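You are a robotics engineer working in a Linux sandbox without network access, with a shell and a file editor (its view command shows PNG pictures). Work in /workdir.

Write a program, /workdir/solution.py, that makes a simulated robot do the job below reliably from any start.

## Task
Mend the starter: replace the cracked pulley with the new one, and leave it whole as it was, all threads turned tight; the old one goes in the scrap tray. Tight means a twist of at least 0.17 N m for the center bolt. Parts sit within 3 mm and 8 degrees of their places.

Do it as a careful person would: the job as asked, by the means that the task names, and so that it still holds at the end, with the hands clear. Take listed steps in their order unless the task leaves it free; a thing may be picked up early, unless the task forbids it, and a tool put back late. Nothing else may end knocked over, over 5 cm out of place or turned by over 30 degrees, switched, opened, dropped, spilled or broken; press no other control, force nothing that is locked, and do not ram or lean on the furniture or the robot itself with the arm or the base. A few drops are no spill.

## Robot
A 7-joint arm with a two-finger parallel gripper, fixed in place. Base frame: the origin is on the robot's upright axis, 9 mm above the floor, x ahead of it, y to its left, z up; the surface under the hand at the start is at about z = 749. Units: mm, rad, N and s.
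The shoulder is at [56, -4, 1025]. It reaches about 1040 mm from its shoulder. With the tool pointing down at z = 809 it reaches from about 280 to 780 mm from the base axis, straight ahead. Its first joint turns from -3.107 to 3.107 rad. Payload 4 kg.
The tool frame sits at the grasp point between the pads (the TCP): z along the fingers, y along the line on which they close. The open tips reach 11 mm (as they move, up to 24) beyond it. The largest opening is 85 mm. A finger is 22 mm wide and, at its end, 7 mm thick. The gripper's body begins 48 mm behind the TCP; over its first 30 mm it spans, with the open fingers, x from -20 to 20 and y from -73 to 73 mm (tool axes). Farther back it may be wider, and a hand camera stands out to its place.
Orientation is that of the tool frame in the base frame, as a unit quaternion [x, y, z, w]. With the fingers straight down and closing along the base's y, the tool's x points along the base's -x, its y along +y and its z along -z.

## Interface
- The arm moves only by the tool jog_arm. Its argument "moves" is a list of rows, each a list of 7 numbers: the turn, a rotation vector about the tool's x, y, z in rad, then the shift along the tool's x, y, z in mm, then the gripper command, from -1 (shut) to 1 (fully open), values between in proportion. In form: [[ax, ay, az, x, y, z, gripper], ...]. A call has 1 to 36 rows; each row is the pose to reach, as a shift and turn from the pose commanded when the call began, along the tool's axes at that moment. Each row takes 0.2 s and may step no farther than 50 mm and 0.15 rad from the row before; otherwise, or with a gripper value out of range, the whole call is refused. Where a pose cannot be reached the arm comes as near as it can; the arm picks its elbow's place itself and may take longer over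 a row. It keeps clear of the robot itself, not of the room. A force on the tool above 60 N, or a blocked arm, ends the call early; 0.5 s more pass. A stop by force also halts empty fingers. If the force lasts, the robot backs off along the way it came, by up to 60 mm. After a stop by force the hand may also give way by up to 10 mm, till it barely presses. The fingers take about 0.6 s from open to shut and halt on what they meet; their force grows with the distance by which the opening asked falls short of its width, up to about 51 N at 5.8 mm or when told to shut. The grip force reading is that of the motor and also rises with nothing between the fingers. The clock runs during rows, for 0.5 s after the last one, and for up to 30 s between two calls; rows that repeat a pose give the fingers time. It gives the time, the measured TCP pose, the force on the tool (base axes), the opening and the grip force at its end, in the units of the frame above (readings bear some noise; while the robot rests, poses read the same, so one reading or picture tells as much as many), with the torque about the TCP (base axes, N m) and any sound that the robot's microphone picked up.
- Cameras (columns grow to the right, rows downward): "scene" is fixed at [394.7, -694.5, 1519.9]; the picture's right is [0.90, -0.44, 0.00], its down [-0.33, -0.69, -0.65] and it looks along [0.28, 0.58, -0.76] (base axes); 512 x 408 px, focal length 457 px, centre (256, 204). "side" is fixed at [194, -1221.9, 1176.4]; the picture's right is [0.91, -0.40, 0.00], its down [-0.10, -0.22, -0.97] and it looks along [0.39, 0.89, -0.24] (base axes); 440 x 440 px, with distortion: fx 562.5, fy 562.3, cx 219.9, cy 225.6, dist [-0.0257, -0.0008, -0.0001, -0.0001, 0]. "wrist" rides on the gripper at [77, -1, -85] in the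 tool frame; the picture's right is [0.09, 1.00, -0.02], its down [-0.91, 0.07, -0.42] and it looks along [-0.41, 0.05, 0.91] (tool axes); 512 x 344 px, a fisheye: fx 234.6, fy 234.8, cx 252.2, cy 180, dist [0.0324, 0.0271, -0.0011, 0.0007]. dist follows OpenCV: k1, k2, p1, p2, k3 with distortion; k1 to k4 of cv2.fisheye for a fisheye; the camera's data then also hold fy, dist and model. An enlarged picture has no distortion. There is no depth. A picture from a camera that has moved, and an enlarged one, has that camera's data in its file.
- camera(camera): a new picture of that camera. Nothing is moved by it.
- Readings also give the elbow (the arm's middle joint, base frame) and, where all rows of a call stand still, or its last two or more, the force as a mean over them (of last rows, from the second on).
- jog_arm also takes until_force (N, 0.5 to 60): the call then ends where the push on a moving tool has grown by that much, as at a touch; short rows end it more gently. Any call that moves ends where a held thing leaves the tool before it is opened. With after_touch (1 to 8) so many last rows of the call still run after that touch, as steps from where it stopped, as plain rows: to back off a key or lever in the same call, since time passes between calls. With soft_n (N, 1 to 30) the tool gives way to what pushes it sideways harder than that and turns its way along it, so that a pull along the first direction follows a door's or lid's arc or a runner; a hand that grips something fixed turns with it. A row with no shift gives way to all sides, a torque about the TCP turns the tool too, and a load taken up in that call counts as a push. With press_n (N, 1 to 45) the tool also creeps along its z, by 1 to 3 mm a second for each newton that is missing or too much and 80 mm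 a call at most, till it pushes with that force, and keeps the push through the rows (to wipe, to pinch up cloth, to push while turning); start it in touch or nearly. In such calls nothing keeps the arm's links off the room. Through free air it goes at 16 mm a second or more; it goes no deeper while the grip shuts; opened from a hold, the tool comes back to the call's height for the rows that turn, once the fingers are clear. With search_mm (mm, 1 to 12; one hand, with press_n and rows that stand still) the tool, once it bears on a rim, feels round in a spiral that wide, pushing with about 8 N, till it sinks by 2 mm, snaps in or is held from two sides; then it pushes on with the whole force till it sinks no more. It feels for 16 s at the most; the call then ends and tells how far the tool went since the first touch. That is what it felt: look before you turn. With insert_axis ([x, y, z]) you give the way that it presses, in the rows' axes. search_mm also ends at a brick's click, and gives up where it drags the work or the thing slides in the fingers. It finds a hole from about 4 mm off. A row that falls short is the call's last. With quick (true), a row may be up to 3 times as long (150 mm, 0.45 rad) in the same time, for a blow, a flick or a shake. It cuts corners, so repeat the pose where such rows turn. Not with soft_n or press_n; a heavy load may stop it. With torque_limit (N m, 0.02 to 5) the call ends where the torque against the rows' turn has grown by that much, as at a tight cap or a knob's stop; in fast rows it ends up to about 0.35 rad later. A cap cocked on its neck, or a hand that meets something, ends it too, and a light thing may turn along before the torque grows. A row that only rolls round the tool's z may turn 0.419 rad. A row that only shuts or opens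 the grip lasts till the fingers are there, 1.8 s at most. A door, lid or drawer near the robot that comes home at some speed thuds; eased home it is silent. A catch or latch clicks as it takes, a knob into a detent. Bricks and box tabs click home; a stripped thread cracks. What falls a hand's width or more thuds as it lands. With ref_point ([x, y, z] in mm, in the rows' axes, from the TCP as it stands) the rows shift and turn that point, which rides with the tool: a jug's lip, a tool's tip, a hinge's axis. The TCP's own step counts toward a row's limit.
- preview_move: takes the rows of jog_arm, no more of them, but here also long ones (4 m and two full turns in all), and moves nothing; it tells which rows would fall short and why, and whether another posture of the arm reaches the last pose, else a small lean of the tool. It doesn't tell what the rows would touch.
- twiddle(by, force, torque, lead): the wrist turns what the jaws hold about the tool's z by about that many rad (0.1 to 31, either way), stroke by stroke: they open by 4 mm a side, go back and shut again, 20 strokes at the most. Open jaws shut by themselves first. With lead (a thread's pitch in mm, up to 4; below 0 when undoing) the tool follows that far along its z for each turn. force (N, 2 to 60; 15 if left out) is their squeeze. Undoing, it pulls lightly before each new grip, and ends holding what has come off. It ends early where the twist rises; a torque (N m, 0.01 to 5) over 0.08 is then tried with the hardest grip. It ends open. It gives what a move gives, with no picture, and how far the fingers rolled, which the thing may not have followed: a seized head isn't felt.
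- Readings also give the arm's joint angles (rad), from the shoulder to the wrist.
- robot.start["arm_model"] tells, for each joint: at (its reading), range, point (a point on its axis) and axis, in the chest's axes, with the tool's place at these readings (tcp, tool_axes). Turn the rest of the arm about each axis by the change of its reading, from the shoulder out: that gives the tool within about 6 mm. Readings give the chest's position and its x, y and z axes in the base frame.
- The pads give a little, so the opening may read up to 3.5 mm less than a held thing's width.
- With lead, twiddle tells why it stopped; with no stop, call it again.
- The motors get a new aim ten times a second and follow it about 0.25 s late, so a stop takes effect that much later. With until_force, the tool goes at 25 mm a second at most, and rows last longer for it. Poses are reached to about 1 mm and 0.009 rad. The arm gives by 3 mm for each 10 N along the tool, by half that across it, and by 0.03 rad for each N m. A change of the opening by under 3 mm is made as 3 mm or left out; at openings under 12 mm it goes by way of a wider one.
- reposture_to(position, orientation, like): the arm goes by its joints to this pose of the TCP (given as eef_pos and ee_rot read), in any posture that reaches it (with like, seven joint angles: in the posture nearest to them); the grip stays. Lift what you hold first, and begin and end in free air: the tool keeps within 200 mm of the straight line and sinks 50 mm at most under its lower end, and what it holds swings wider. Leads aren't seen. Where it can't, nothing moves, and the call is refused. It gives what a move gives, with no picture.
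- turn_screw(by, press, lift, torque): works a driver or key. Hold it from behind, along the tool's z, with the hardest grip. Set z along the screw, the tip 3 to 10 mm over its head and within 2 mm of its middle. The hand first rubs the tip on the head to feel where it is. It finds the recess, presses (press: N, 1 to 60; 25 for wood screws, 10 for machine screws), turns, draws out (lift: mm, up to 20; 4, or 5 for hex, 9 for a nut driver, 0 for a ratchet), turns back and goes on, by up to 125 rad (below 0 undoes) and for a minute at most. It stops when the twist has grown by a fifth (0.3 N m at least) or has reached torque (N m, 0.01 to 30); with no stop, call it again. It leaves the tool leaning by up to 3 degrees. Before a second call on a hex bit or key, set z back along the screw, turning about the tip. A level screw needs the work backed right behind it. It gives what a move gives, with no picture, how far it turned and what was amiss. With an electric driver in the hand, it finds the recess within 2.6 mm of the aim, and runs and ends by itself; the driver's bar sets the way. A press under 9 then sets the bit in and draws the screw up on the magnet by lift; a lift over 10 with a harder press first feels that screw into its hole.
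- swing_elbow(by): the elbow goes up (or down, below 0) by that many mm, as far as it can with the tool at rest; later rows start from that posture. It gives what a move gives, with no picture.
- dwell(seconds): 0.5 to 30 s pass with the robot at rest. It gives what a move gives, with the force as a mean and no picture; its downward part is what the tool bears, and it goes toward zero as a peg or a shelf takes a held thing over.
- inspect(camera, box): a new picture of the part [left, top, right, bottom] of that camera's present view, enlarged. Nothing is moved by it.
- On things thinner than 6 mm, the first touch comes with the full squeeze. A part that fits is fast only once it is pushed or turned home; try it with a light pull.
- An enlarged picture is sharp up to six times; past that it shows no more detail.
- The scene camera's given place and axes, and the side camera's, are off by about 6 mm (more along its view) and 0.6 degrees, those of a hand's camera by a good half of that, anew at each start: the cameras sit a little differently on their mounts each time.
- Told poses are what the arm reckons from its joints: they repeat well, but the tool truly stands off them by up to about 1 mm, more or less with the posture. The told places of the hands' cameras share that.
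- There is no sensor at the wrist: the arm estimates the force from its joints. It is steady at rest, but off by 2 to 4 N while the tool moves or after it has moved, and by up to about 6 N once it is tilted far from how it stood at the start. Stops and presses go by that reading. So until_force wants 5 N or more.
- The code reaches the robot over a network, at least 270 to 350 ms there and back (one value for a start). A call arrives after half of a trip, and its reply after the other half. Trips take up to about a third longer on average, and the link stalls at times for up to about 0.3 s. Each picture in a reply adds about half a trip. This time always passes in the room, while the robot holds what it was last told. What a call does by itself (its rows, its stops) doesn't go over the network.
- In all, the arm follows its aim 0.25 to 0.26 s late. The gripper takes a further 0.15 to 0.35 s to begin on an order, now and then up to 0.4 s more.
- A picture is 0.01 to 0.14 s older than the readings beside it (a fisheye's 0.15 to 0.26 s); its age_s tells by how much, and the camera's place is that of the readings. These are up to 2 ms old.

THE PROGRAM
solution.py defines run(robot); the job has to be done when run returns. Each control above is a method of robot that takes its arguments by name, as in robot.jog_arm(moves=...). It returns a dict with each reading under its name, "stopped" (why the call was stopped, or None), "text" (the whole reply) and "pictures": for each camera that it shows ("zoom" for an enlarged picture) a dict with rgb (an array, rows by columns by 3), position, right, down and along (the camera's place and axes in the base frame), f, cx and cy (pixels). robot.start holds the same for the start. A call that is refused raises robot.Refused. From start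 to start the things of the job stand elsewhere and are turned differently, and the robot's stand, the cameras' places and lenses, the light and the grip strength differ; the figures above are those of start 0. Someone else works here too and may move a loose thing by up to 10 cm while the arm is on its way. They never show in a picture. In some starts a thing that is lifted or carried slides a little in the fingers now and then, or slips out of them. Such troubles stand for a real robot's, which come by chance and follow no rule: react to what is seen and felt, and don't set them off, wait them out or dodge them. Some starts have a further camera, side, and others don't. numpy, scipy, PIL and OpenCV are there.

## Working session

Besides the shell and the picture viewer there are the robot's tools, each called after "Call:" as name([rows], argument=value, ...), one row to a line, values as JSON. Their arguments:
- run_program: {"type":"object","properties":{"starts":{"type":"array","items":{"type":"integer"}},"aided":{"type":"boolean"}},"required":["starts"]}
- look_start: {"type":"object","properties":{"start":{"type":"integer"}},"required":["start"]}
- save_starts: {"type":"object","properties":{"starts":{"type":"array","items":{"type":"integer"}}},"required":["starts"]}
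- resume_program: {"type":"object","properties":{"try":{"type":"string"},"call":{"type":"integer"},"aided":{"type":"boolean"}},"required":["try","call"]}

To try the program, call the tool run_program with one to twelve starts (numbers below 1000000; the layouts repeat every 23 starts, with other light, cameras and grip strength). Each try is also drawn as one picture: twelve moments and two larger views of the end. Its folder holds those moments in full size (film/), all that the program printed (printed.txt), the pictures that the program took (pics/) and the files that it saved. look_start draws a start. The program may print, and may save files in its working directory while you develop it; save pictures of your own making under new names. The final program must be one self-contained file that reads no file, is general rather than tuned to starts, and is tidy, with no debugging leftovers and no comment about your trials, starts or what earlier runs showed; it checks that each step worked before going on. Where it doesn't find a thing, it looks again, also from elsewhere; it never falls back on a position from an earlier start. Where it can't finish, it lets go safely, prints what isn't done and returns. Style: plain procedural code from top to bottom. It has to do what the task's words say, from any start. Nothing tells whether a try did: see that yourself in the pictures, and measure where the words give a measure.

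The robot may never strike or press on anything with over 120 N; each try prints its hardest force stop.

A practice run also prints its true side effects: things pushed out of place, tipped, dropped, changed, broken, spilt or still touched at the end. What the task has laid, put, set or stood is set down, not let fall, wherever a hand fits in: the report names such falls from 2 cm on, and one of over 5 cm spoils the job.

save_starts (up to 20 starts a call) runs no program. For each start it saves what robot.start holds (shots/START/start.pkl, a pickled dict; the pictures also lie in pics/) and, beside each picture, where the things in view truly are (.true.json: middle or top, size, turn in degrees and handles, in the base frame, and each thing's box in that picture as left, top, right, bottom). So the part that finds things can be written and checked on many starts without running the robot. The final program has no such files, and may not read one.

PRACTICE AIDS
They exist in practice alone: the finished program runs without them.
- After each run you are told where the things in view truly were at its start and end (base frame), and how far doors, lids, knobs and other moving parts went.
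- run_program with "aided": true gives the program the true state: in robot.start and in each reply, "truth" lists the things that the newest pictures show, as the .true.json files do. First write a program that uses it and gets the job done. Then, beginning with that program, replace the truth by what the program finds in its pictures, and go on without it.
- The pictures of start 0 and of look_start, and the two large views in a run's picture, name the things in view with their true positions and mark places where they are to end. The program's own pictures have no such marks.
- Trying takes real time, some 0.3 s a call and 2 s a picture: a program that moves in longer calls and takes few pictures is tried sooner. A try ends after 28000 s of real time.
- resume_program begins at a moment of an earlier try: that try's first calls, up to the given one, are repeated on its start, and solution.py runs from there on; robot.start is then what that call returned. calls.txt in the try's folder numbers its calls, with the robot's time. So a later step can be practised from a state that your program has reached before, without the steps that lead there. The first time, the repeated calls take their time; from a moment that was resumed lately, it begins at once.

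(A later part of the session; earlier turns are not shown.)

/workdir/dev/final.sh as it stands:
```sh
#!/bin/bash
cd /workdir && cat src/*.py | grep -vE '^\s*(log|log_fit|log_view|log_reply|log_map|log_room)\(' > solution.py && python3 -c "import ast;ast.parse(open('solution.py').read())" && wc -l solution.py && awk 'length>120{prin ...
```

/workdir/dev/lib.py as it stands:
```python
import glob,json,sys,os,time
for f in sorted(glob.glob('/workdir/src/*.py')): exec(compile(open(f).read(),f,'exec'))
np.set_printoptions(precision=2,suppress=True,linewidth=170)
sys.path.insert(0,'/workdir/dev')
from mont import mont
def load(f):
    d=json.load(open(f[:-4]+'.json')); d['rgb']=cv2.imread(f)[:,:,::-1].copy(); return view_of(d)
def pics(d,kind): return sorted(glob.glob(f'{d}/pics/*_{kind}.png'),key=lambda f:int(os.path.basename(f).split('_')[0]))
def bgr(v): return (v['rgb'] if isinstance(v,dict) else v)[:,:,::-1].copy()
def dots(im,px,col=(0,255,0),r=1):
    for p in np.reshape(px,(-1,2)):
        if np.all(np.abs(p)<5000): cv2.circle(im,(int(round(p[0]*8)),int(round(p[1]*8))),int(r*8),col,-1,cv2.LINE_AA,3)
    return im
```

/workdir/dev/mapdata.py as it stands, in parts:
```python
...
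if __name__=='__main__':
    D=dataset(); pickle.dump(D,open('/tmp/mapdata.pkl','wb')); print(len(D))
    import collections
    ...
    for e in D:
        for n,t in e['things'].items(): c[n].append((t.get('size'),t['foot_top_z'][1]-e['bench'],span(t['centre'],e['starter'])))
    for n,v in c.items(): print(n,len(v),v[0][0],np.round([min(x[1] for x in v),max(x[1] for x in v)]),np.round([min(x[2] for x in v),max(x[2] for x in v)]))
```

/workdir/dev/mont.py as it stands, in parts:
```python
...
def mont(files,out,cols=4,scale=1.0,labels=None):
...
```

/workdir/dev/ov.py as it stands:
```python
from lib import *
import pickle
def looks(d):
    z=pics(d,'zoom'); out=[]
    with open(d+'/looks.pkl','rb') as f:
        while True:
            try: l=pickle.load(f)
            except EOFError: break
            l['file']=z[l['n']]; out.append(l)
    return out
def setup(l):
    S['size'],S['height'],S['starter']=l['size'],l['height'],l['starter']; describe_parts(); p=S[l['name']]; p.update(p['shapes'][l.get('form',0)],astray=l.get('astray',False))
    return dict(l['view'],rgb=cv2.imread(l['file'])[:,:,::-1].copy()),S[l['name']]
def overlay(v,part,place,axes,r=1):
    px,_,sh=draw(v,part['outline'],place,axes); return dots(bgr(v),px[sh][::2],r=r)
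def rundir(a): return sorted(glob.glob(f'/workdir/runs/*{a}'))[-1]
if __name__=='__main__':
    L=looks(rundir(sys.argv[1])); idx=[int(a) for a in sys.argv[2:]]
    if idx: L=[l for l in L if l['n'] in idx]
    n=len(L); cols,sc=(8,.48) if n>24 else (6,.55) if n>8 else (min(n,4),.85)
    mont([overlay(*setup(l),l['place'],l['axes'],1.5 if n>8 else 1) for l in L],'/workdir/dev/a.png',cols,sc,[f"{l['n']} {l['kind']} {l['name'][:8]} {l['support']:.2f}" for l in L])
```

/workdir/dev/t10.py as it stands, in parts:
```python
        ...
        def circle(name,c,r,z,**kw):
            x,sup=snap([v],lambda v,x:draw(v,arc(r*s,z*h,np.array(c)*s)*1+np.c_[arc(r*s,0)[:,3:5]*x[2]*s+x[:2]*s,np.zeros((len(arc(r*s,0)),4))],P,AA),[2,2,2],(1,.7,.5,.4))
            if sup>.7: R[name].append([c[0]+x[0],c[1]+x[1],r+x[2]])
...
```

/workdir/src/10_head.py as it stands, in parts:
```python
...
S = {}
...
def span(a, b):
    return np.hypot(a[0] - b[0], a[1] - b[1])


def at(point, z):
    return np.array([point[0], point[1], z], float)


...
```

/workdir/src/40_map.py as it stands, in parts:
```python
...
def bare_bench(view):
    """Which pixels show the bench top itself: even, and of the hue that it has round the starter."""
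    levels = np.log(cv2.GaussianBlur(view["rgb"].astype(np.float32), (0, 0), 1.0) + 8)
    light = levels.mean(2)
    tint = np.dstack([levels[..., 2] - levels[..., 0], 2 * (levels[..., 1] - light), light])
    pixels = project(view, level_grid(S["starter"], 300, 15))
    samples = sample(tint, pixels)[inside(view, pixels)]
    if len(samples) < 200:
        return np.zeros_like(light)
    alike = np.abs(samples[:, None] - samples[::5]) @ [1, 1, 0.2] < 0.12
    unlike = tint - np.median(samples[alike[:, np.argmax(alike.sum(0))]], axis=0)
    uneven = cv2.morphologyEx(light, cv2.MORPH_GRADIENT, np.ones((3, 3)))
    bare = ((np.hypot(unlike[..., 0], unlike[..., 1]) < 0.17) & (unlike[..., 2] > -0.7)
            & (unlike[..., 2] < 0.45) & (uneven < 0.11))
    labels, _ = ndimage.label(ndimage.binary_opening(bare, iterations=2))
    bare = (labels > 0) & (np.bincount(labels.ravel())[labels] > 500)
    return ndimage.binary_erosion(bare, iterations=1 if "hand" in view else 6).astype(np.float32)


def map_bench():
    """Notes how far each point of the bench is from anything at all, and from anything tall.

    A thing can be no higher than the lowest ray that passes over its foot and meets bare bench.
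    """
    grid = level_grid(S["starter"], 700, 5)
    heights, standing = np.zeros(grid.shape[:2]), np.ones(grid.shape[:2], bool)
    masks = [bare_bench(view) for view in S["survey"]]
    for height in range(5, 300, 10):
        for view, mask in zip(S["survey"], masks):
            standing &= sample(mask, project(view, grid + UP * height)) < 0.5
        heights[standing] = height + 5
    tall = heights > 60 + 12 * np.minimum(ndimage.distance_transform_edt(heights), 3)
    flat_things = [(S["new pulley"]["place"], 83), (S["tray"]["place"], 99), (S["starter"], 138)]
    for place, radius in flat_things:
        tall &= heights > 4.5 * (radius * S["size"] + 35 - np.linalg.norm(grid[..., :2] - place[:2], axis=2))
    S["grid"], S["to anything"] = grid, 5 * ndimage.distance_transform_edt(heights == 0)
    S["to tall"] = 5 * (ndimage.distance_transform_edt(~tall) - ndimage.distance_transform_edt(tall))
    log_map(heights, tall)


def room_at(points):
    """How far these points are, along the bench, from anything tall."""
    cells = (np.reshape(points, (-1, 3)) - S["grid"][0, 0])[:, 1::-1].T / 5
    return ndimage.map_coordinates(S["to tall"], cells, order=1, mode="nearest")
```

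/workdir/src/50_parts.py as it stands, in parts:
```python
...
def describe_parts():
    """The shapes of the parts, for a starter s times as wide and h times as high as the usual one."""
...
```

```bash
cd /workdir/dev; python3 - <<'E'
from ov import *
D=pickle.load(open('/tmp/mapdata.pkl','rb'))
import collections
c=collections.defaultdict(list)
for e in D:
    for n,t in e['things'].items():
        if 'foot_top_z' in t: c[n].append((t.get('size'),t['foot_top_z'][1]-e['bench'],span(t['centre'],e['starter'])))
        elif n not in c: print('  ',t); c[n]
for n,v in c.items():
    if v: print(n,len(v),v[0][0],np.round([min(x[1] for x in v),max(x[1] for x in v)]),np.round([min(x[2] for x in v),max(x[2] for x in v)]))
E
```

```text
   {'name': 'brown parts box lid flap', 'centre': [463.0, -764.0, 769.0], 'handles': [[461.0, -749.0, 769.0]], 'moves': 'turns', 'axis': [1.0, 0.09, 0.0], 'pivot': [465.0, -787.0, 769.0], 'now': 0.0, 'shut_open': [90.0, 0.0]}
new pulley 78 [119.0, 119.0, 30.0] [27. 33.] [165. 380.]
starter pawl 78 [13.0, 44.0, 11.0] [46. 57.] [31. 39.]
pawl retainer 78 [87.0, 87.0, 14.0] [61. 75.] [0. 0.]
center bolt 78 [18.0, 18.0, 26.0] [70. 86.] [0. 0.]
cracked pulley 78 [119.0, 119.0, 30.0] [49. 60.] [0. 0.]
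paint can 23 [146.0, 146.0, 154.0] [147. 165.] [220. 578.]
scrap tray 78 [158.0, 158.0, 22.0] [20. 24.] [198. 424.]
mineral spirits bottle 19 [74.0, 74.0, 240.0] [229. 263.] [235. 507.]
leaflet 78 [408.0, 187.0, 258.0] [244. 283.] [224. 358.]
friction spring 72 [22.0, 22.0, 11.0] [58. 72.] [0. 0.]
cover gasket 66 [82.0, 108.0, 2.0] [13. 18.] [559. 646.]
spark plug 64 [25.0, 22.0, 65.0] [72. 93.] [633. 733.]
cover bolt 49 [18.0, 18.0, 33.0] [35. 45.] [674. 824.]
valve cover 47 [86.0, 113.0, 72.0] [68. 80.] [690. 829.]
brake fluid bottle 14 [113.0, 56.0, 218.0] [215. 242.] [226. 581.]
fuel filter pack 23 [66.0, 32.0, 22.0] [-32.  71.] [681. 819.]
chain lube can 18 [61.0, 61.0, 162.0] [163. 187.] [202. 532.]
spray bottle 8 [103.0, 54.0, 249.0] [248. 282.] [266. 555.]
spray can 19 [68.0, 68.0, 203.0] [184. 207.] [225. 418.]
spark plug socket 11 [31.0, 30.0, 102.0] [ 93. 103.] [196. 333.]
kitchen roll 6 [104.0, 104.0, 213.0] [213. 236.] [320. 486.]
```

```bash
cd /workdir/dev; cat > mapev.py <<'E'
from ov import *
from multiprocessing import Pool
cv2.setNumThreads(1)
D=pickle.load(open('/tmp/mapdata.pkl','rb'))
TALL=('paint can','mineral spirits bottle','brake fluid bottle','chain lube can','spray bottle','spray can','spark plug socket','kitchen roll')
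K={}
def log_map(h,t): K['h'],K['t']=h,t
def prep(e):
    S.clear(); S.update(size=e['size'],height=e['height'],starter=e['starter'],survey=e['views']); describe_parts()
    S['new pulley']['place']=at(e['things']['new pulley']['centre'],e['bench']); S['tray']['place']=at(e['things']['scrap tray']['centre'],e['bench'])
def job(i):
    e=D[i]; prep(e); map_bench(); r=[]
    im = cv2.applyColorMap(np.clip(K['h'] * 0.85, 0, 255).astype(np.uint8), cv2.COLORMAP_TURBO); im[K['t'] & ~ndimage.binary_erosion(K['t'])] = 255
    im=cv2.resize(im,None,fx=2,fy=2,interpolation=cv2.INTER_NEAREST)
    for n,t in e['things'].items():
        if n in TALL:
            r.append((n,float(room_at(np.array(t['centre'],float))[0]+min(t['size'][:2])/2)))
            cv2.circle(im,tuple(int(x) for x in (t['centre']-S['grid'][0,0])[:2]/2.5),int(min(t['size'][:2])/5),(0,0,0),1)
    rooms=[room_at(S[k]['place'] if k!='starter' else S[k])[0] for k in ('starter','new pulley','tray')]
    return e['d'][-12:],r,rooms,im[100:-100,100:-100]
if __name__=='__main__':
    R=Pool(2).map(job,range(len(D)))
    for d,r,rooms,_ in R:
        bad=[(n,round(v)) for n,v in r if v>5 or 'socket' in n]
        if bad: print(d,bad)
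    A=np.array([r[2] for r in R]); print(np.sort(A,0)[:10].T, np.minimum(A,200).mean(0))
    sel=[r for r in R if any('socket' in n or v>10 for n,v in r[1])][:12]
    mont([r[3] for r in sel],'a.png',4,1,[r[0] for r in sel])
E
time python3 mapev.py
```

```text
multiprocessing.pool.RemoteTraceback: 
"""
Traceback (most recent call last):
  File "/workdir/dev/mapev.py", line 12, in job
    e=D[i]; prep(e); map_bench(); r=[]
                     ~~~~~~~~~^^
  File "/workdir/src/40_map.py", line 101, in map_bench
    log_map(heights, tall)
    ^^^^^^^
NameError: name 'log_map' is not defined
"""

The above exception was the direct cause of the following exception:

Traceback (most recent call last):
  File "/workdir/dev/mapev.py", line 22, in <module>
    R=Pool(2).map(job,range(len(D)))
NameError: name 'log_map' is not defined

real	0m5.288s
user	0m9.616s
sys	0m0.324s
```

View /workdir/dev/a.png

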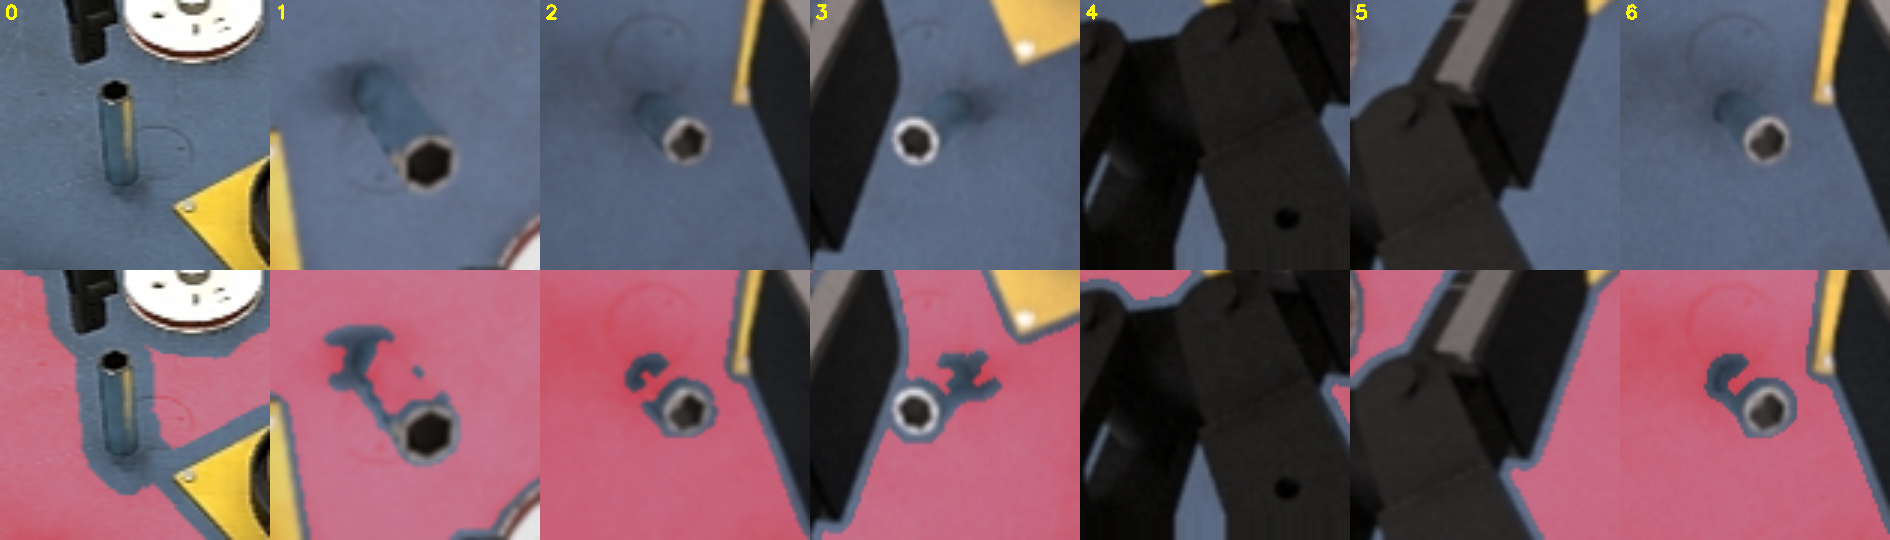

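```bash
cd /workdir/dev; sed -i 's/^def prep(e):/import lib; lib.log_map=log_map\ndef prep(e):/' mapev.py; time python3 mapev.py
```

```text
/014_start11 [('mineral spirits bottle', 12)]
/014_start13 [('spark plug socket', -4)]
s/014_start8 [('mineral spirits bottle', 6)]
s/014_start9 [('spark plug socket', 5)]
/015_start11 [('mineral spirits bottle', 8)]
s/015_start5 [('spark plug socket', -2)]
016_start101 [('spark plug socket', -2)]
016_start105 [('spark plug socket', -3)]
016_start107 [('spark plug socket', 29)]
017_start111 [('mineral spirits bottle', 13)]
017_start116 [('mineral spirits bottle', 6)]
019_start125 [('chain lube can', 5)]
019_start126 [('spark plug socket', 22)]
019_start128 [('mineral spirits bottle', 7)]
019_start130 [('spark plug socket', 3)]
021_start124 [('spark plug socket', 2)]
021_start128 [('spark plug socket', 0), ('mineral spirits bottle', 7)]
021_start130 [('mineral spirits bottle', 28)]
022_start130 [('spark plug socket', 24)]
[[114.02 114.02 117.15 118.   118.85 120.21 120.93 122.58 122.58 122.58]
 [ 75.51 126.89 126.89 127.58 127.58 127.97 128.46 128.46 128.46 129.52]
 [ 94.66  94.79  95.37  95.56  95.56  99.03 104.63 104.63 104.63 105.5 ]] [155.61 175.99 176.65]
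real	0m44.565s
user	1m24.404s
sys	0m1.365s
```

View /workdir/dev/a.png

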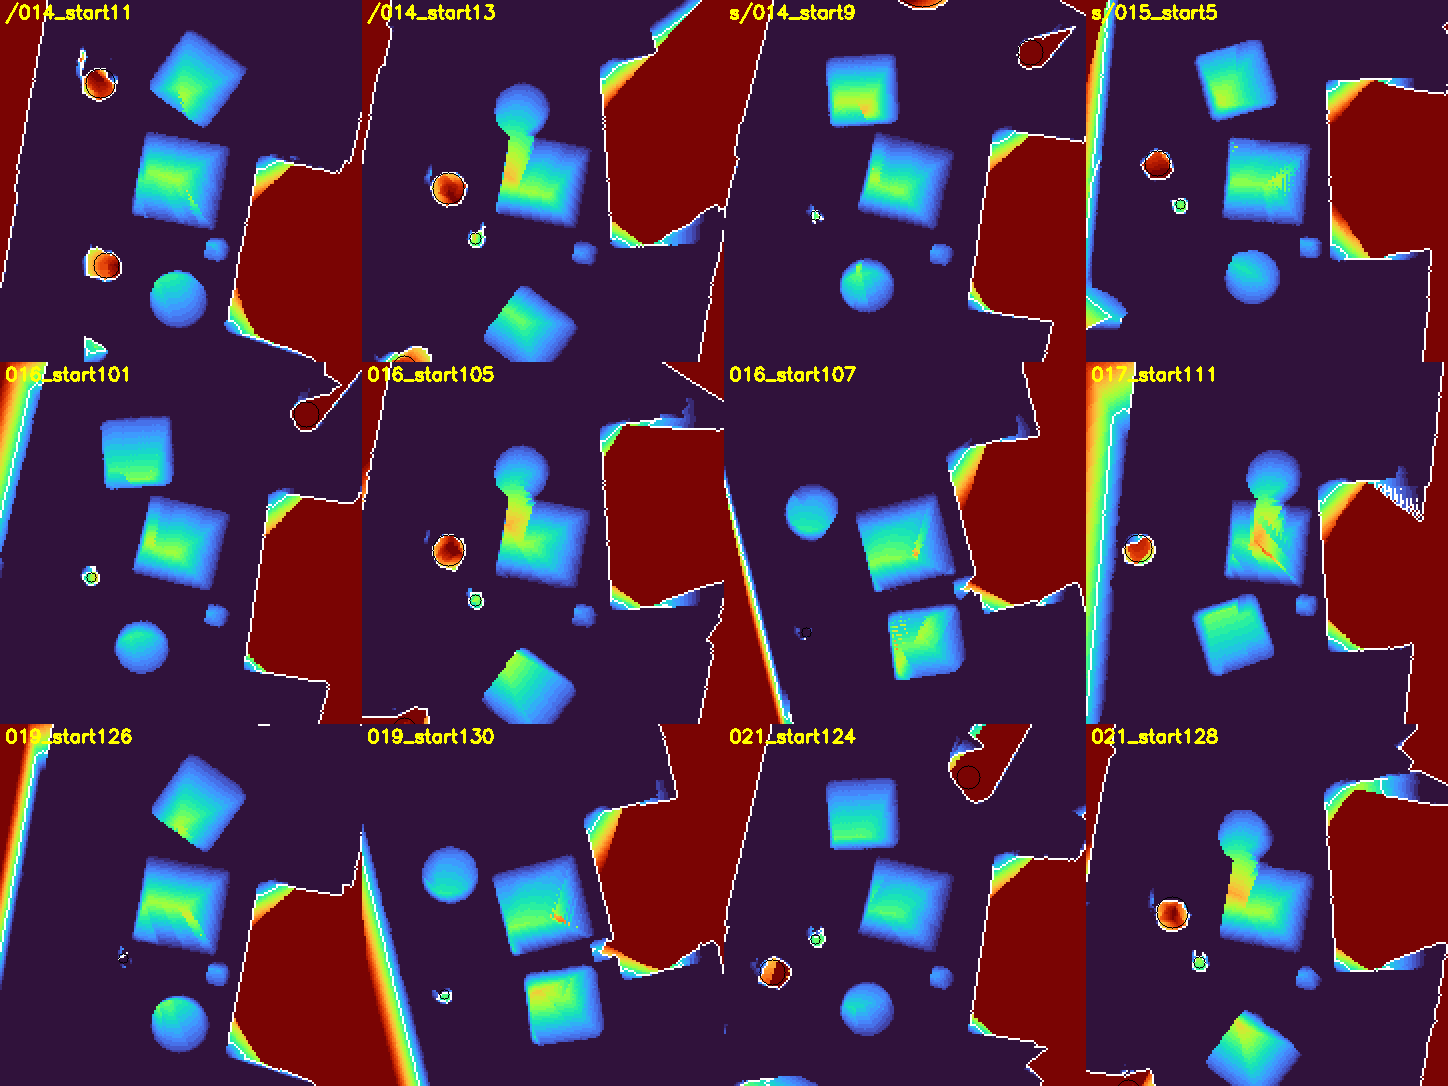

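```bash
cd /workdir/dev; cp ../src/40_map.py /tmp/40.bak
for c in "2 2" "4 1" "4 2" "3 3"; do set -- $c; sed "s/binary_opening(bare, iterations=2)/binary_opening(bare, iterations=$1)/; s/iterations=1 if \"hand\"/iterations=$2 if \"hand\"/" /tmp/40.bak > ../src/40_map.py; echo == $c; python3 mapev.py | tr '\n' ' ' | sed 's/spark plug socket/S/g; s/mineral spirits bottle/M/g'; echo; cp a.png /tmp/m_$1$2.png; done; cp /tmp/40.bak ../src/40_map.py
```

```text
== 2 2
/014_start11 [('M', 8)] /014_start13 [('S', -4)] s/014_start9 [('S', 4)] /015_start11 [('M', 8)] s/015_start5 [('S', -3)] 016_start101 [('S', -4)] 016_start105 [('S', -4)] 016_start107 [('S', 24)] 017_start111 [('M', 9)] 019_start126 [('S', 20)] 019_start128 [('M', 7)] 019_start130 [('S', 3)] 021_start124 [('S', -2)] 021_start128 [('S', 2), ('M', 7)] 021_start130 [('M', 27)] 022_start130 [('S', 19)] [[110.68 112.36 116.62 116.73 116.73 117.15 118.85 120.   120.1  120.1 ]  [ 75.51 122.64 124.66 124.66 125.72 125.96 126.4  126.89 126.89 126.89]  [ 94.21  94.29  94.66  95.56  95.56  98.84  98.84  99.   102.09 102.09]] [153.31 174.93 171.15] 
== 4 1
/014_start13 [('S', -4)] s/014_start9 [('S', 4)] /015_start11 [('M', 8)] s/015_start5 [('S', -2)] 016_start101 [('S', -2)] 016_start105 [('S', -3)] 016_start107 [('S', 23)] 017_start111 [('M', 5)] 017_start116 [('M', 6)] 019_start126 [('S', 9)] 019_start128 [('M', 7)] 019_start130 [('S', 3)] 021_start124 [('S', -2)] 021_start128 [('S', 0), ('M', 7)] 021_start130 [('M', 7)] 022_start130 [('S', 3)] [[ 98.49 105.48 105.95 106.89 106.89 118.   118.85 120.93 122.58 122.58]  [ 75.51 126.89 126.89 127.58 127.58 127.97 128.46 128.46 128.46 129.52]  [ 94.66  94.79  95.37  95.56  95.56  99.03 104.63 104.63 104.63 105.5 ]] [154.74 175.93 176.37] 
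== 4 2
/014_start13 [('S', -5)] s/014_start9 [('S', 4)] s/015_start5 [('S', -3)] 016_start101 [('S', -4)] 016_start105 [('S', -4)] 016_start107 [('S', 21)] 019_start126 [('S', 7)] 019_start128 [('M', 7)] 019_start130 [('S', 3)] 021_start124 [('S', -2)] 021_start128 [('S', 2), ('M', 7)] 021_start130 [('M', 7)] 022_start130 [('S', 3)] [[ 98.49 105.48 105.95 106.89 106.89 116.73 118.   118.85 120.   120.1 ]  [ 75.51 122.64 124.66 124.66 125.72 125.96 126.4  126.89 126.89 126.89]  [ 94.21  94.29  94.66  95.56  95.56  98.84  98.84  99.   102.09 102.09]] [152.62 174.5  171.07] 
== 3 3
/014_start11 [('M', 8)] /014_start13 [('S', -8)] s/014_start9 [('S', 2)] s/015_start5 [('S', -5)] 016_start101 [('S', -5)] 016_start105 [('S', -4)] 016_start107 [('S', 23)] 019_start126 [('S', 20)] 019_start128 [('M', 7)] 019_start130 [('S', -1)] 021_start124 [('S', -5)] 021_start128 [('S', 2), ('M', 7)] 021_start130 [('M', 7)] 022_start130 [('S', 10)] [[ 98.62 106.89 113.36 113.36 114.02 114.02 116.73 117.69 117.69 118.85]  [ 75.51 122.62 122.64 122.64 122.64 123.45 123.56 123.56 124.66 125.72]  [ 85.5   91.71  94.21  94.21  95.06  95.56  95.56  98.84  98.84  98.87]] [150.95 173.14 167.51] 
```

```bash
cd /workdir/dev; for c in "6 1" "8 1"; do set -- $c; sed "s/binary_opening(bare, iterations=2)/binary_opening(bare, iterations=$1)/; s/iterations=1 if \"hand\"/iterations=$2 if \"hand\"/" /tmp/40.bak > ../src/40_map.py; echo == $c; python3 mapev.py | tr '\n' ' ' | sed 's/spark plug socket/S/g; s/mineral spirits bottle/M/g'; echo; cp a.png /tmp/m_$1$2.png; done; cp /tmp/40.bak ../src/40_map.py
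```

```text
== 6 1
/014_start13 [('S', -4)] s/014_start9 [('S', 3)] s/015_start5 [('S', -2)] 016_start101 [('S', -2)] 016_start105 [('S', -3)] 016_start107 [('S', 8)] 017_start116 [('M', 6)] 019_start126 [('S', 0)] 019_start128 [('M', 7)] 019_start130 [('S', 3)] 021_start124 [('S', -2)] 021_start128 [('S', 0), ('M', 7)] 021_start130 [('M', 7)] 022_start130 [('S', 3)] [[ 98.49 103.08 103.08 105.48 105.95 106.89 106.89 107.7  114.13 114.24]  [ 75.51 126.89 126.89 127.58 127.58 127.97 128.14 128.14 128.46 128.46]  [ 88.14  88.57  88.57  88.57  88.57  94.66  94.79  95.37  95.56  95.56]] [150.7  175.73 167.59] 
== 8 1
/014_start13 [('S', -4)] s/014_start9 [('S', 2)] s/015_start5 [('S', -2)] 016_start101 [('S', -2)] 016_start105 [('S', -3)] 016_start107 [('S', 8)] 017_start116 [('M', 6)] 019_start126 [('S', 0)] 019_start128 [('M', 7)] 019_start130 [('S', 3)] 021_start124 [('S', -2)] 021_start128 [('S', 0), ('M', 7)] 021_start130 [('M', 7)] 022_start130 [('S', 3)] [[ 95.13  95.13  98.49 100.12 102.59 102.59 103.08 104.4  105.48 105.95]  [ 75.51 126.89 126.89 127.58 127.58 127.97 128.14 128.14 128.46 128.46]  [ 81.91  83.25  88.14  88.57  88.57  94.66  94.79  95.37  95.56  95.56]] [147.44 175.69 165.67] 
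```

```bash
cd /workdir/dev; sed "s/binary_opening(bare, iterations=2)/binary_opening(bare, iterations=5)/" /tmp/40.bak > ../src/40_map.py; sed -i 's/    sel=\[r for r in R if any.*/    sel=sorted(R,key=lambda r:r[2][0])[:6]+sorted(R,key=lambda r:r[2][2])[:5]+sorted(R,key=lambda r:r[2][1])[:1]/' mapev.py; python3 mapev.py | tr '\n' ' ' | sed 's/spark plug socket/S/g; s/mineral spirits bottle/M/g'
```

```text
/014_start13 [('S', -4)] s/014_start9 [('S', 4)] s/015_start5 [('S', -2)] 016_start101 [('S', -2)] 016_start105 [('S', -3)] 016_start107 [('S', 8)] 017_start111 [('M', 5)] 017_start116 [('M', 6)] 019_start126 [('S', 0)] 019_start128 [('M', 7)] 019_start130 [('S', 3)] 021_start124 [('S', -2)] 021_start128 [('S', 0), ('M', 7)] 021_start130 [('M', 7)] 022_start130 [('S', 3)] [[ 98.49 105.48 105.95 106.89 106.89 109.77 111.8  112.36 119.27 120.93]  [ 75.51 126.89 126.89 127.58 127.58 127.97 128.46 128.46 128.46 129.52]  [ 94.66  94.79  95.37  95.56  95.56  99.03 104.63 104.63 104.63 105.5 ]] [154.32 175.87 176.37] 
```

View /workdir/dev/a.png

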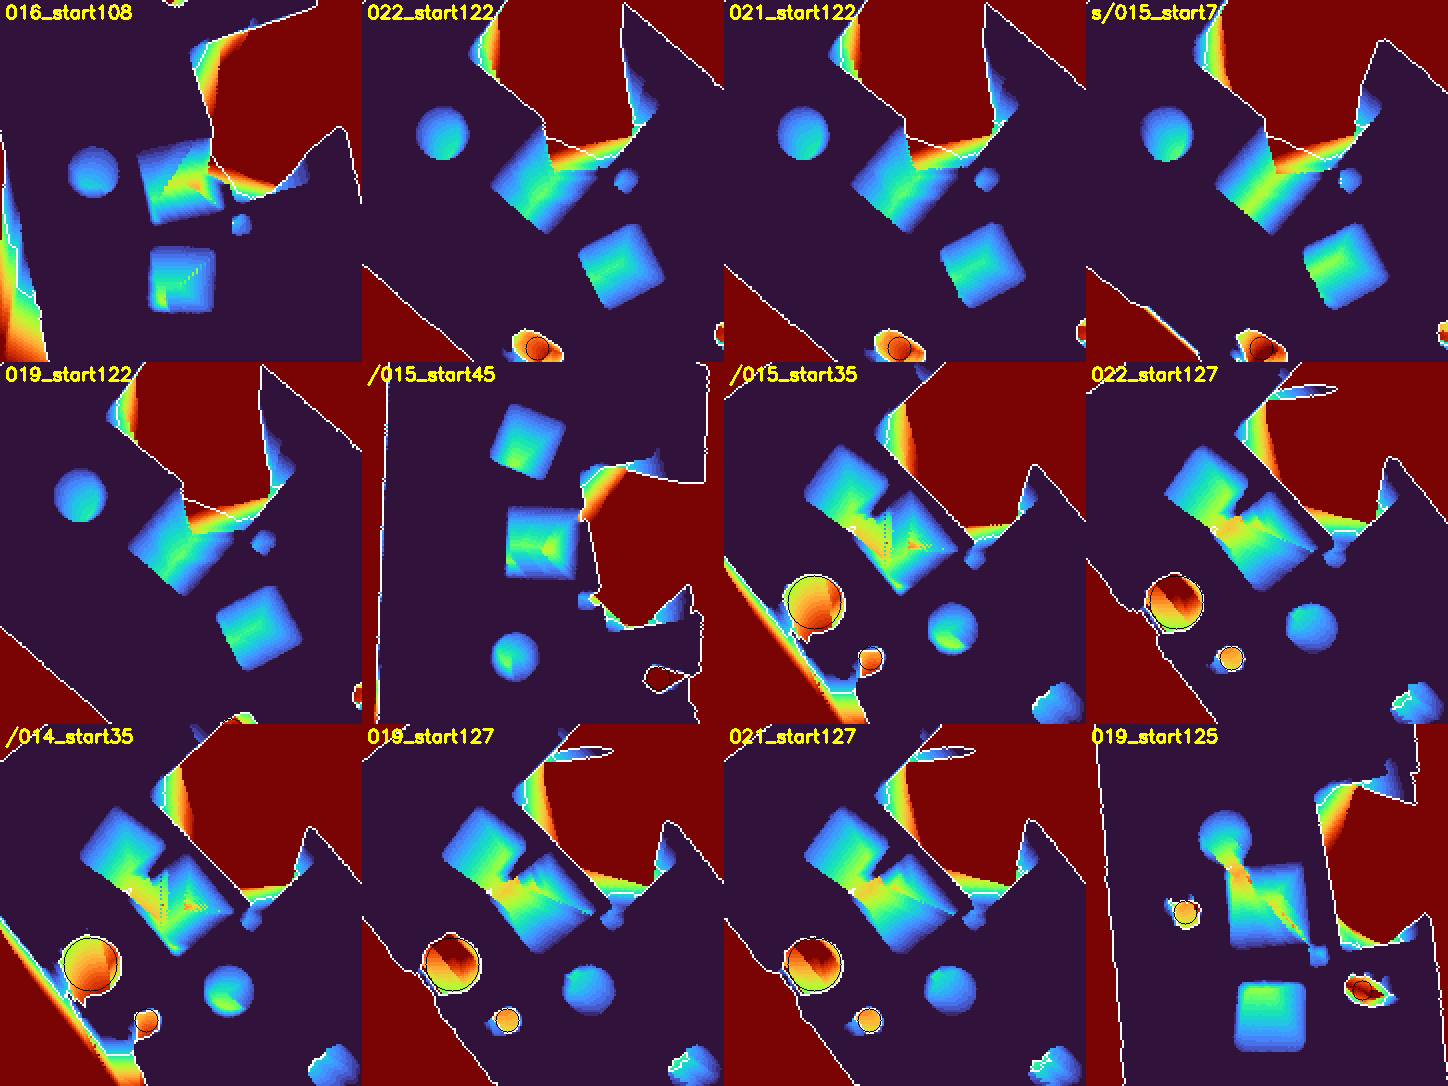

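```bash
cd /workdir/dev; sed -i "s/tall &= heights > 4.5 \* (radius/tall \&= heights > 6 * (radius/" ../src/40_map.py; python3 mapev.py | tr '\n' ' ' | sed 's/spark plug socket/S/g; s/mineral spirits bottle/M/g'; echo; grep -n "hardest\|forearm\|lean" ../runs/022_start122/log.txt | head -5 | cut -c1-400; cat kin.py | head -50; ls ../runs/022_start122/film
```

```text
/014_start13 [('S', -4)] s/014_start9 [('S', 4)] s/015_start5 [('S', -2)] 016_start101 [('S', -2)] 016_start105 [('S', -3)] 016_start107 [('S', 8)] 017_start111 [('M', 5)] 017_start116 [('M', 6)] 019_start126 [('S', 0)] 019_start128 [('M', 7)] 019_start130 [('S', 3)] 021_start124 [('S', -2)] 021_start128 [('S', 0), ('M', 7)] 021_start130 [('M', 7)] 022_start130 [('S', 3)] [[115.11 118.85 118.85 120.93 121.76 122.07 122.58 122.58 123.49 123.49]  [126.89 126.89 127.58 127.58 127.97 128.46 128.46 128.46 129.52 130.16]  [104.19 104.26 104.26 104.26 142.85 142.85 143.28 153.49 153.49 153.49]] [156.27 177.18 184.05] 
77:697.5   note ['the forearm leant on something, up to 70 N', 'hardest press of base, trunk or arm so far: 69 N', 'stops so far: 1', 'stopped in row 8: the arm was blocked (forearm on something outside); the commanded pose is now the measured one'] [126.9, -457.9, 771.5] 57.4
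78:698.8   note ['hardest press of base, trunk or arm so far: 69 N', 'stops so far: 1'] [126.6, -457.8, 772.8] 57.4
80:700.5   note ['hardest press of base, trunk or arm so far: 69 N', 'stops so far: 1'] [126.8, -457.6, 797.2] 57.4
81:703.8   note ['hardest press of base, trunk or arm so far: 69 N', 'stops so far: 1'] [126.6, -458.1, 826.7] 57.4
83:706.4   note ['hardest press of base, trunk or arm so far: 69 N', 'stops so far: 1'] [124.5, -409.5, 836.1] 85.1
import numpy as np,pickle
from scipy.spatial.transform import Rotation as Rot
np.set_printoptions(precision=3,suppress=True,linewidth=160)
def fk(m,q):
    R=np.eye(3);t=np.zeros(3);pts=[];axs=[]
    for a,p,q0,qi in zip(m['axis'],m['point'],m['at'],q):
        a=np.array(a)/np.linalg.norm(a);p=np.array(p)
        pts.append(R@p+t);axs.append(R@a)
        Q=Rot.from_rotvec(a*(qi-q0)).as_matrix()
        t=R@(p-Q@p)+t;R=R@Q
    return R@np.array(m['tcp'])+t,R@np.array(m['tool_axes']).T,np.array(pts),np.array(axs)
if __name__=='__main__':
  for s in [0,7]:
    d=pickle.load(open(f'shots/{s}/start.pkl','rb'));m=d['arm_model']
    print(Rot.from_quat(d['ee_rot']).as_matrix(), m['tool_axes'])
    for q in [np.zeros(7),[0,.8,0,1.0,0,np.pi-1.8,np.pi/2]]:
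        for x in fk(m,q): print(x)
  for s in range(23):
    d=pickle.load(open(f'shots/{s}/start.pkl','rb'))
    R=Rot.from_quat(d['ee_rot']).as_matrix();c=d['pictures']['wrist']
    print(s,d['joint angles'],d['chest position'],R.T@(c['position']-d['eef_pos']),R.T@c['along'],c['f'],c['rgb'].shape, round(np.arctan2(-R[1,0],-R[0,0]),2))
00_0s.png
01_47s.png
02_80s.png
03_103s.png
04_391s.png
05_544s.png
06_769s.png
07_1090s.png
08_1492s.png
09_1742s.png
10_2037s.png
11_2431s.png
```

```bash
cd /workdir; sed -n 66,100p runs/022_start122/log.txt | grep -v "hardest press of base, trunk or arm so far: 69 N', 'stops so far: .'\]" | cut -c1-260; grep -n " 69[0-9]\.\| 70[0-9]\." runs/022_start122/calls.txt; cd dev; python3 - <<'E'
from ov import *
d=rundir('022_start122')
mont([cv2.imread(f) for f in sorted(glob.glob(d+'/film/*'))[5:7]],'a.png',1,1,['a','b'])
E
```

```text
606.6 #25 see second pawl-back [ 304.93 -504.6   719.56] -132.4 2.6 sup 0.97 err [-2.07  2.4  -7.44] -179.4 tilt 180
627.8 #26 see second pawl-back [ 306.55 -506.    724.41] -132.2 1.6 sup 0.98 err [-0.45  1.   -2.59] -179.2 tilt 180
635.3 #27 stereo second pawl-back [ 307.02 -506.59  727.02] -132.4 1.8 sup 0.82 err [0.02 0.41 0.02] -179.4 tilt 180
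637.4 #28 see second pawl-back [ 306.83 -506.35  726.2 ] -132.5 0.0 sup 0.98 err [-0.17  0.65 -0.8 ] -179.5 tilt 180
637.4 at? second pawl [193.19 -43.77  -0.  ] -3.099
637.4 grip 1.782 [0.   3.97 5.57] -1.571 True 24.008 0 7.069
652.2 took second pawl 8.4 8.444 [ 0.34 -0.06  0.93]
674.8 lowered [ 0.05 -0.5   1.3 ] [0.0, 0.3, 0.6]
677.2 pressed 0 [ 0.15 -1.3   1.3 ] [-0.9, 1.1, 7.8]
686.9 #29 see second pawl-back [ 114.35 -463.79  726.2 ] 45.2 0.0 sup 0.98 err [ 0.35  0.21 -0.8 ] -179.8 tilt 180
686.9 at? second pawl [ 0.71 -1.2  -0.  ] 0.004
697.5   note ['the forearm leant on something, up to 70 N', 'hardest press of base, trunk or arm so far: 69 N', 'stops so far: 1', 'stopped in row 8: the arm was blocked (forearm on something outside); the commanded pose is now the measured one'] [126.9, -457.
698.8 BLOCKED [ 4.51 -1.82 25.22]
703.8 SEARCH second pawl
706.4 #30 see second pawl-back [ 114.65 -463.59  725.15] 45.1 0.3 sup 0.98 err [ 0.65  0.41 -1.85] -179.9 tilt 180
729.8 #31 see second pawl-back [ 114.54 -463.64  725.81] 45.2 0.0 sup 0.98 err [ 0.54  0.36 -1.19] -179.8 tilt 180
738.9 #32 stereo second pawl-back [ 114.82 -463.7   724.37] 45.1 0.4 sup 0.93 err [ 0.82  0.3  -2.63] -179.9 tilt 180
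738.9 at? second pawl [ 1.18 -1.12  0.  ] 1.573
738.9 grip 0.656 [0.   3.97 5.57] -1.571 True 115.368 0 5.498
750.7 took second pawl 8.4 8.444 [-0.1  -0.1   0.33]
224:224 692.9 s jog_arm
225:225 694.4 s jog_arm
226:226 697.5 s jog_arm
227:227 698.8 s jog_arm
228:228 700.5 s jog_arm
229:229 703.8 s jog_arm
230:230 706.4 s jog_arm
231:231 706.7 s inspect
```

View /workdir/dev/a.png

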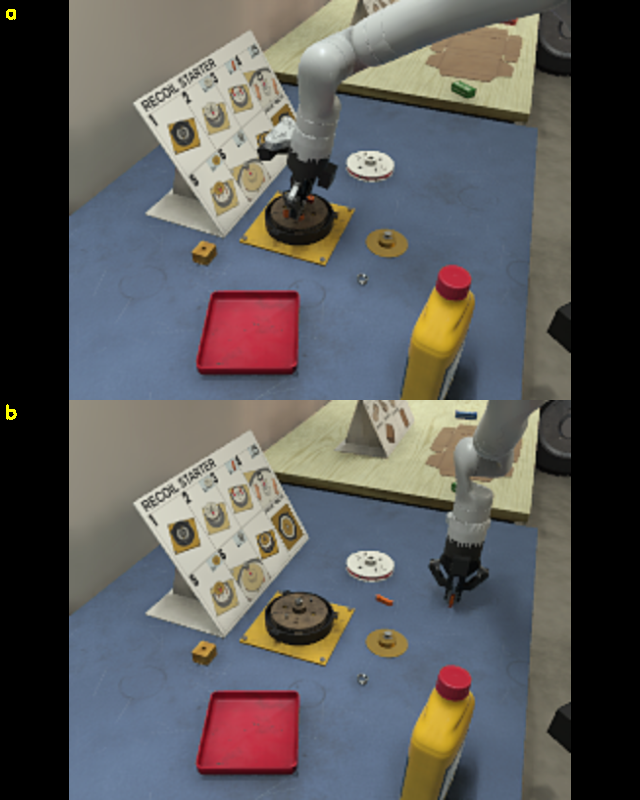

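```bash
cd /workdir; cat > solution.py <<'E'
import numpy as np
def run(robot):
    s = robot.start
    print(s["elbow"], s["joint angles"], s["eef_pos"], s["ee_rot"])
    robot.camera(camera="scene")
    r = robot.swing_elbow(by=300)
    print(r["text"])
    robot.camera(camera="scene")
E
```

```text
(no output)
```

Call:
resume_program(try="022_start122", call=226)

```text
start 122: the program ran to its end; ended at 704 s after 3 calls; force stops 0; side effects: the hand isn't clear of rc pawl0; picture: runs/023_start122/film.png
truly, at the start (base frame, mm): new pulley middle [203.0, -665.0, 743.0], turned 97.0 degrees; starter pawl middle [429.0, -573.0, 777.0], turned -139.0 degrees; starter pawl middle [479.0, -523.0, 777.0], turned 41.0 degrees; pawl retainer middle [454.0, -548.0, 793.0], turned -139.0 degrees; center bolt middle [454.0, -548.0, 798.0], turned -139.0 degrees; cracked pulley middle [454.0, -548.0, 770.0], turned -139.0 degrees; scrap tray top [646.0, -334.0, 731.0], turned -117.0 degrees; brake fluid bottle middle [442.0, -126.0, 844.0], turned 31.0 degrees
truly, at the end (base frame, mm): new pulley middle [203.0, -665.0, 743.0], turned 97.0 degrees; starter pawl middle [114.0, -464.0, 732.0], turned -135.0 degrees; starter pawl middle [249.0, -533.0, 732.0], turned 22.0 degrees; friction spring middle [419.0, -353.0, 732.0], turned 162.0 degrees; pawl retainer middle [320.0, -418.0, 734.0], turned -139.0 degrees; center bolt middle [319.0, -418.0, 741.0], turned -37.0 degrees; cracked pulley middle [454.0, -548.0, 770.0], turned -139.0 degrees; scrap tray top [646.0, -334.0, 731.0], turned -117.0 degrees
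[472.9, -51.1, 1090.9] [-0.101, 1.4, 1.127, 2.133, -0.997, 0.162, -0.754] [126.8, -457.9, 771.6] [-0.334, 0.817, -0.19, -0.43]
time_s: 703.4
eef_pos: [126.8, -458.0, 771.6]
ee_rot: [-0.334, 0.816, -0.191, -0.431]
ft_force: [0.5, -2.1, -0.1]
torque: [0.11, -0.07, -0.18]
opening: 57.4
grip_force: 0.2
joint angles: [-0.232, 1.218, 0.878, 2.128, 1.114, 0.188, -2.801]
elbow: [444.0, -99.1, 1165.8]
out of reach, approached as far as the arm can: row 1
chest position: [0.2, 0.1, 1024.7]
chest axes: [[1.0, 0.0, 0.0], [0.0, 1.0, 0.0], [0.0, 0.0, 1.0]]
hardest press of base, trunk or arm so far: 69 N
stops so far: 1
```

```bash
cd /workdir; dev/final.sh; cd dev; python3 - <<'E'
from ov import *
d=rundir('023_start122')
print(glob.glob(d+'/pics/*.png'))
mont([cv2.resize(cv2.imread(f),(640,480)) for f in pics(d,'scene')[-2:]+sorted(glob.glob(d+'/film/*'))[:1]],'a.png',3,1,['a','b','c'])
E
```

```text
1334 solution.py
['/workdir/runs/023_start122/pics/260_scene.png', '/workdir/runs/023_start122/pics/262_scene.png']
```

View /workdir/dev/a.png

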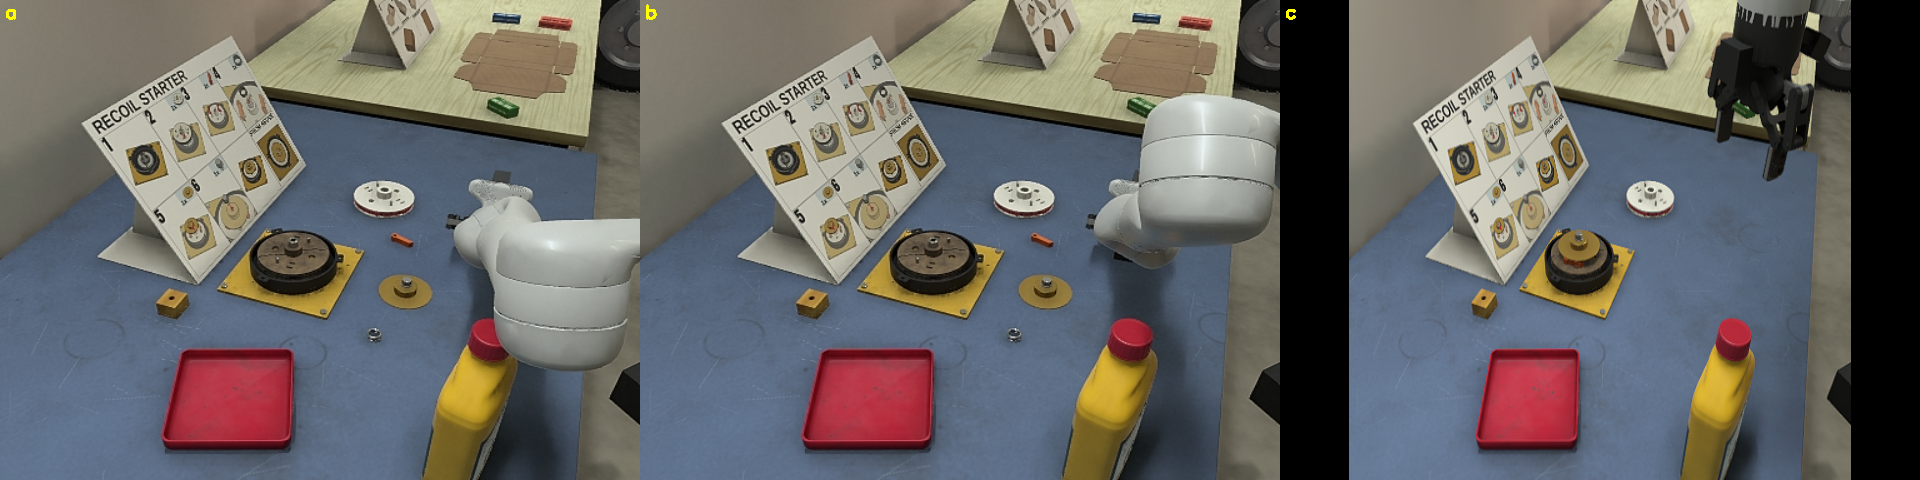

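```bash
cd /workdir; for d in runs/022_*; do echo $d; grep -A1 " grip " $d/log.txt | grep -v "^--" | python3 -c "
import sys,re
L=sys.stdin.read().split('\n'); o=[]
for a,b in zip(L,L[1:]):
    if ' grip ' in a:
        w=a.split(']')[1].split(); o.append('%s c%.0f %s r%.0f l%s'%(b.split()[2][:3] if 'took' in b else b.split()[1][:4],float(a.split()[2]),w[1][0],min(99,float(w[2])),w[3]))
print(' | '.join(o))"; done
```

```text
runs/022_start121
ret c0 T r96 l0 | spr c0 T r3 l0 | spr c0 T r83 l0 | fir c1 T r5 l0 | fir c5 T r36 l0 | fir c0 T r90 l0 | sec c1 T r5 l0 | old c0 T r7 l0 | new c1 T r96 l0 | fir c1 T r51 l0 | sec c1 T r61 l0 | spr c0 T r26 l0 | spr c0 T r21 l0 | ret c0 T r78 l0 | old c5 T r90 l0.12
runs/022_start122
ret c0 T r99 l0 | spr c0 T r3 l0 | spr c2 T r2 l0 | fir c8 T r5 l0.2 | sec c8 F r4 l0 | sec c2 T r24 l0 | note c1 T r99 l0 | note c1 T r99 l0 | note c2 T r99 l0 | note c0 T r7 l0 | note c1 T r64 l0 | note c0 T r55 l0 | note c0 T r8 l0 | note c9 F r99 l0 | note c2 T r55 l0 | note c10 F r42 l0 | note c10 F r50 l0 | note c2 T r46 l0 | note c9 F r2 l0 | note c1 T r64 l0 | note c0 T r47 l0 | note c13 F r1 l0 | note c0 T r25 l0 | note c0 T r56 l0 | note c0 T r99 l0
runs/022_start123
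ret c0 T r99 l0 | spr c0 T r3 l0 | spr c8 F r2 l0 | spr c22 F r0 l0 | fir c1 T r3 l0 | fir c1 T r6 l0 | fir c0 T r99 l0 | sec c0 T r4 l0 | old c0 T r6 l0 | new c1 T r84 l0 | fir c9 F r45 l0 | fir c2 T r30 l0 | sec c0 T r53 l0 | spr c0 T r69 l0 | ret c0 T r98 l0 | old c2 T r99 l-0.06
runs/022_start126
ret c0 T r99 l0 | spr c0 T r3 l0 | fir c0 T r6 l0 | sec c0 T r6 l0 | old c1 T r7 l0 | new c1 T r67 l0 | fir c0 T r24 l0 | fir c0 T r3 l0 | sec c0 T r47 l0 | spr c0 T r34 l0 | BLOC c239 F r-6 l0 | spr c9 F r2 l0 | spr c0 T r37 l0 | ret c0 T r68 l0 | old c4 T r99 l0.12
runs/022_start127
ret c0 T r77 l0 | spr c0 T r3 l0 | spr c7 T r1 l0 | fir c1 T r4 l0 | sec c9 F r4 l0 | BLOC c269 F r-6 l0 | sec c13 F r1 l0 | sec c9 F r6 l0 | sec c3 T r69 l0 | sec c9 F r99 l0 | sec c3 T r99 l0 | old c1 T r7 l0 | new c1 T r65 l0 | fir c1 T r25 l0 | fir c8 F r4 l0 | fir c14 F r3 l0 | BLOC c158 F r-4 l0 | BLOC c115 F r-3 l0 | BLOC c66 T r-2 l0 | fir c62 F r-1 l0 | BLOC c216 F r-5 l0 | BLOC c79 F r-2 l0 | BLOC c81 F r-2 l0 | BLOC c87 F r-2 l0 | BLOC c209 T r-5 l0
runs/022_start129
ret c0 T r99 l0 | spr c0 T r3 l0 | spr c0 T r54 l0 | fir c1 T r5 l0 | sec c1 T r5 l0 | sec c8 F r4 l0 | sec c8 F r2 l0 | old c0 T r7 l0 | new c0 T r97 l0 | fir c1 T r62 l0 | sec c1 T r37 l0 | sec c1 T r38 l0 | spr c0 T r49 l0 | spr c0 T r36 l0 | ret c0 T r58 l0 | old c0 T r93 l0
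runs/022_start130
ret c0 T r99 l0 | spr c0 T r3 l0 | spr c0 T r23 l0 | spr c13 F r1 l0 | fir c2 T r5 l0 | sec c5 T r6 l0.06 | old c0 T r7 l0 | new c0 T r78 l0 | fir c2 T r44 l0 | fir c2 T r25 l0 | sec c1 T r99 l0 | sec c1 T r20 l0 | sec c1 T r99 l0 | spr c0 T r62 l0 | ret c0 T r62 l0 | old c0 T r76 l0
runs/022_start142
ret c0 T r99 l0 | spr c0 T r2 l0 | spr c8 F r3 l0 | fir c0 T r4 l0 | fir c0 T r5 l0 | sec c0 T r4 l0 | old c0 T r6 l0 | new c1 T r83 l0 | new c1 T r95 l0 | fir c0 T r40 l0 | fir c6 T r56 l0 | fir c0 T r28 l0 | BLOC c6 T r28 l0 | fir c8 F r20 l0 | fir c0 T r50 l0 | sec c0 T r49 l0 | sec c1 T r23 l0 | sec c0 T r99 l0 | spr c0 T r25 l0 | spr c0 T r6 l0 | ret c0 T r83 l0 | old c0 T r99 l0
```

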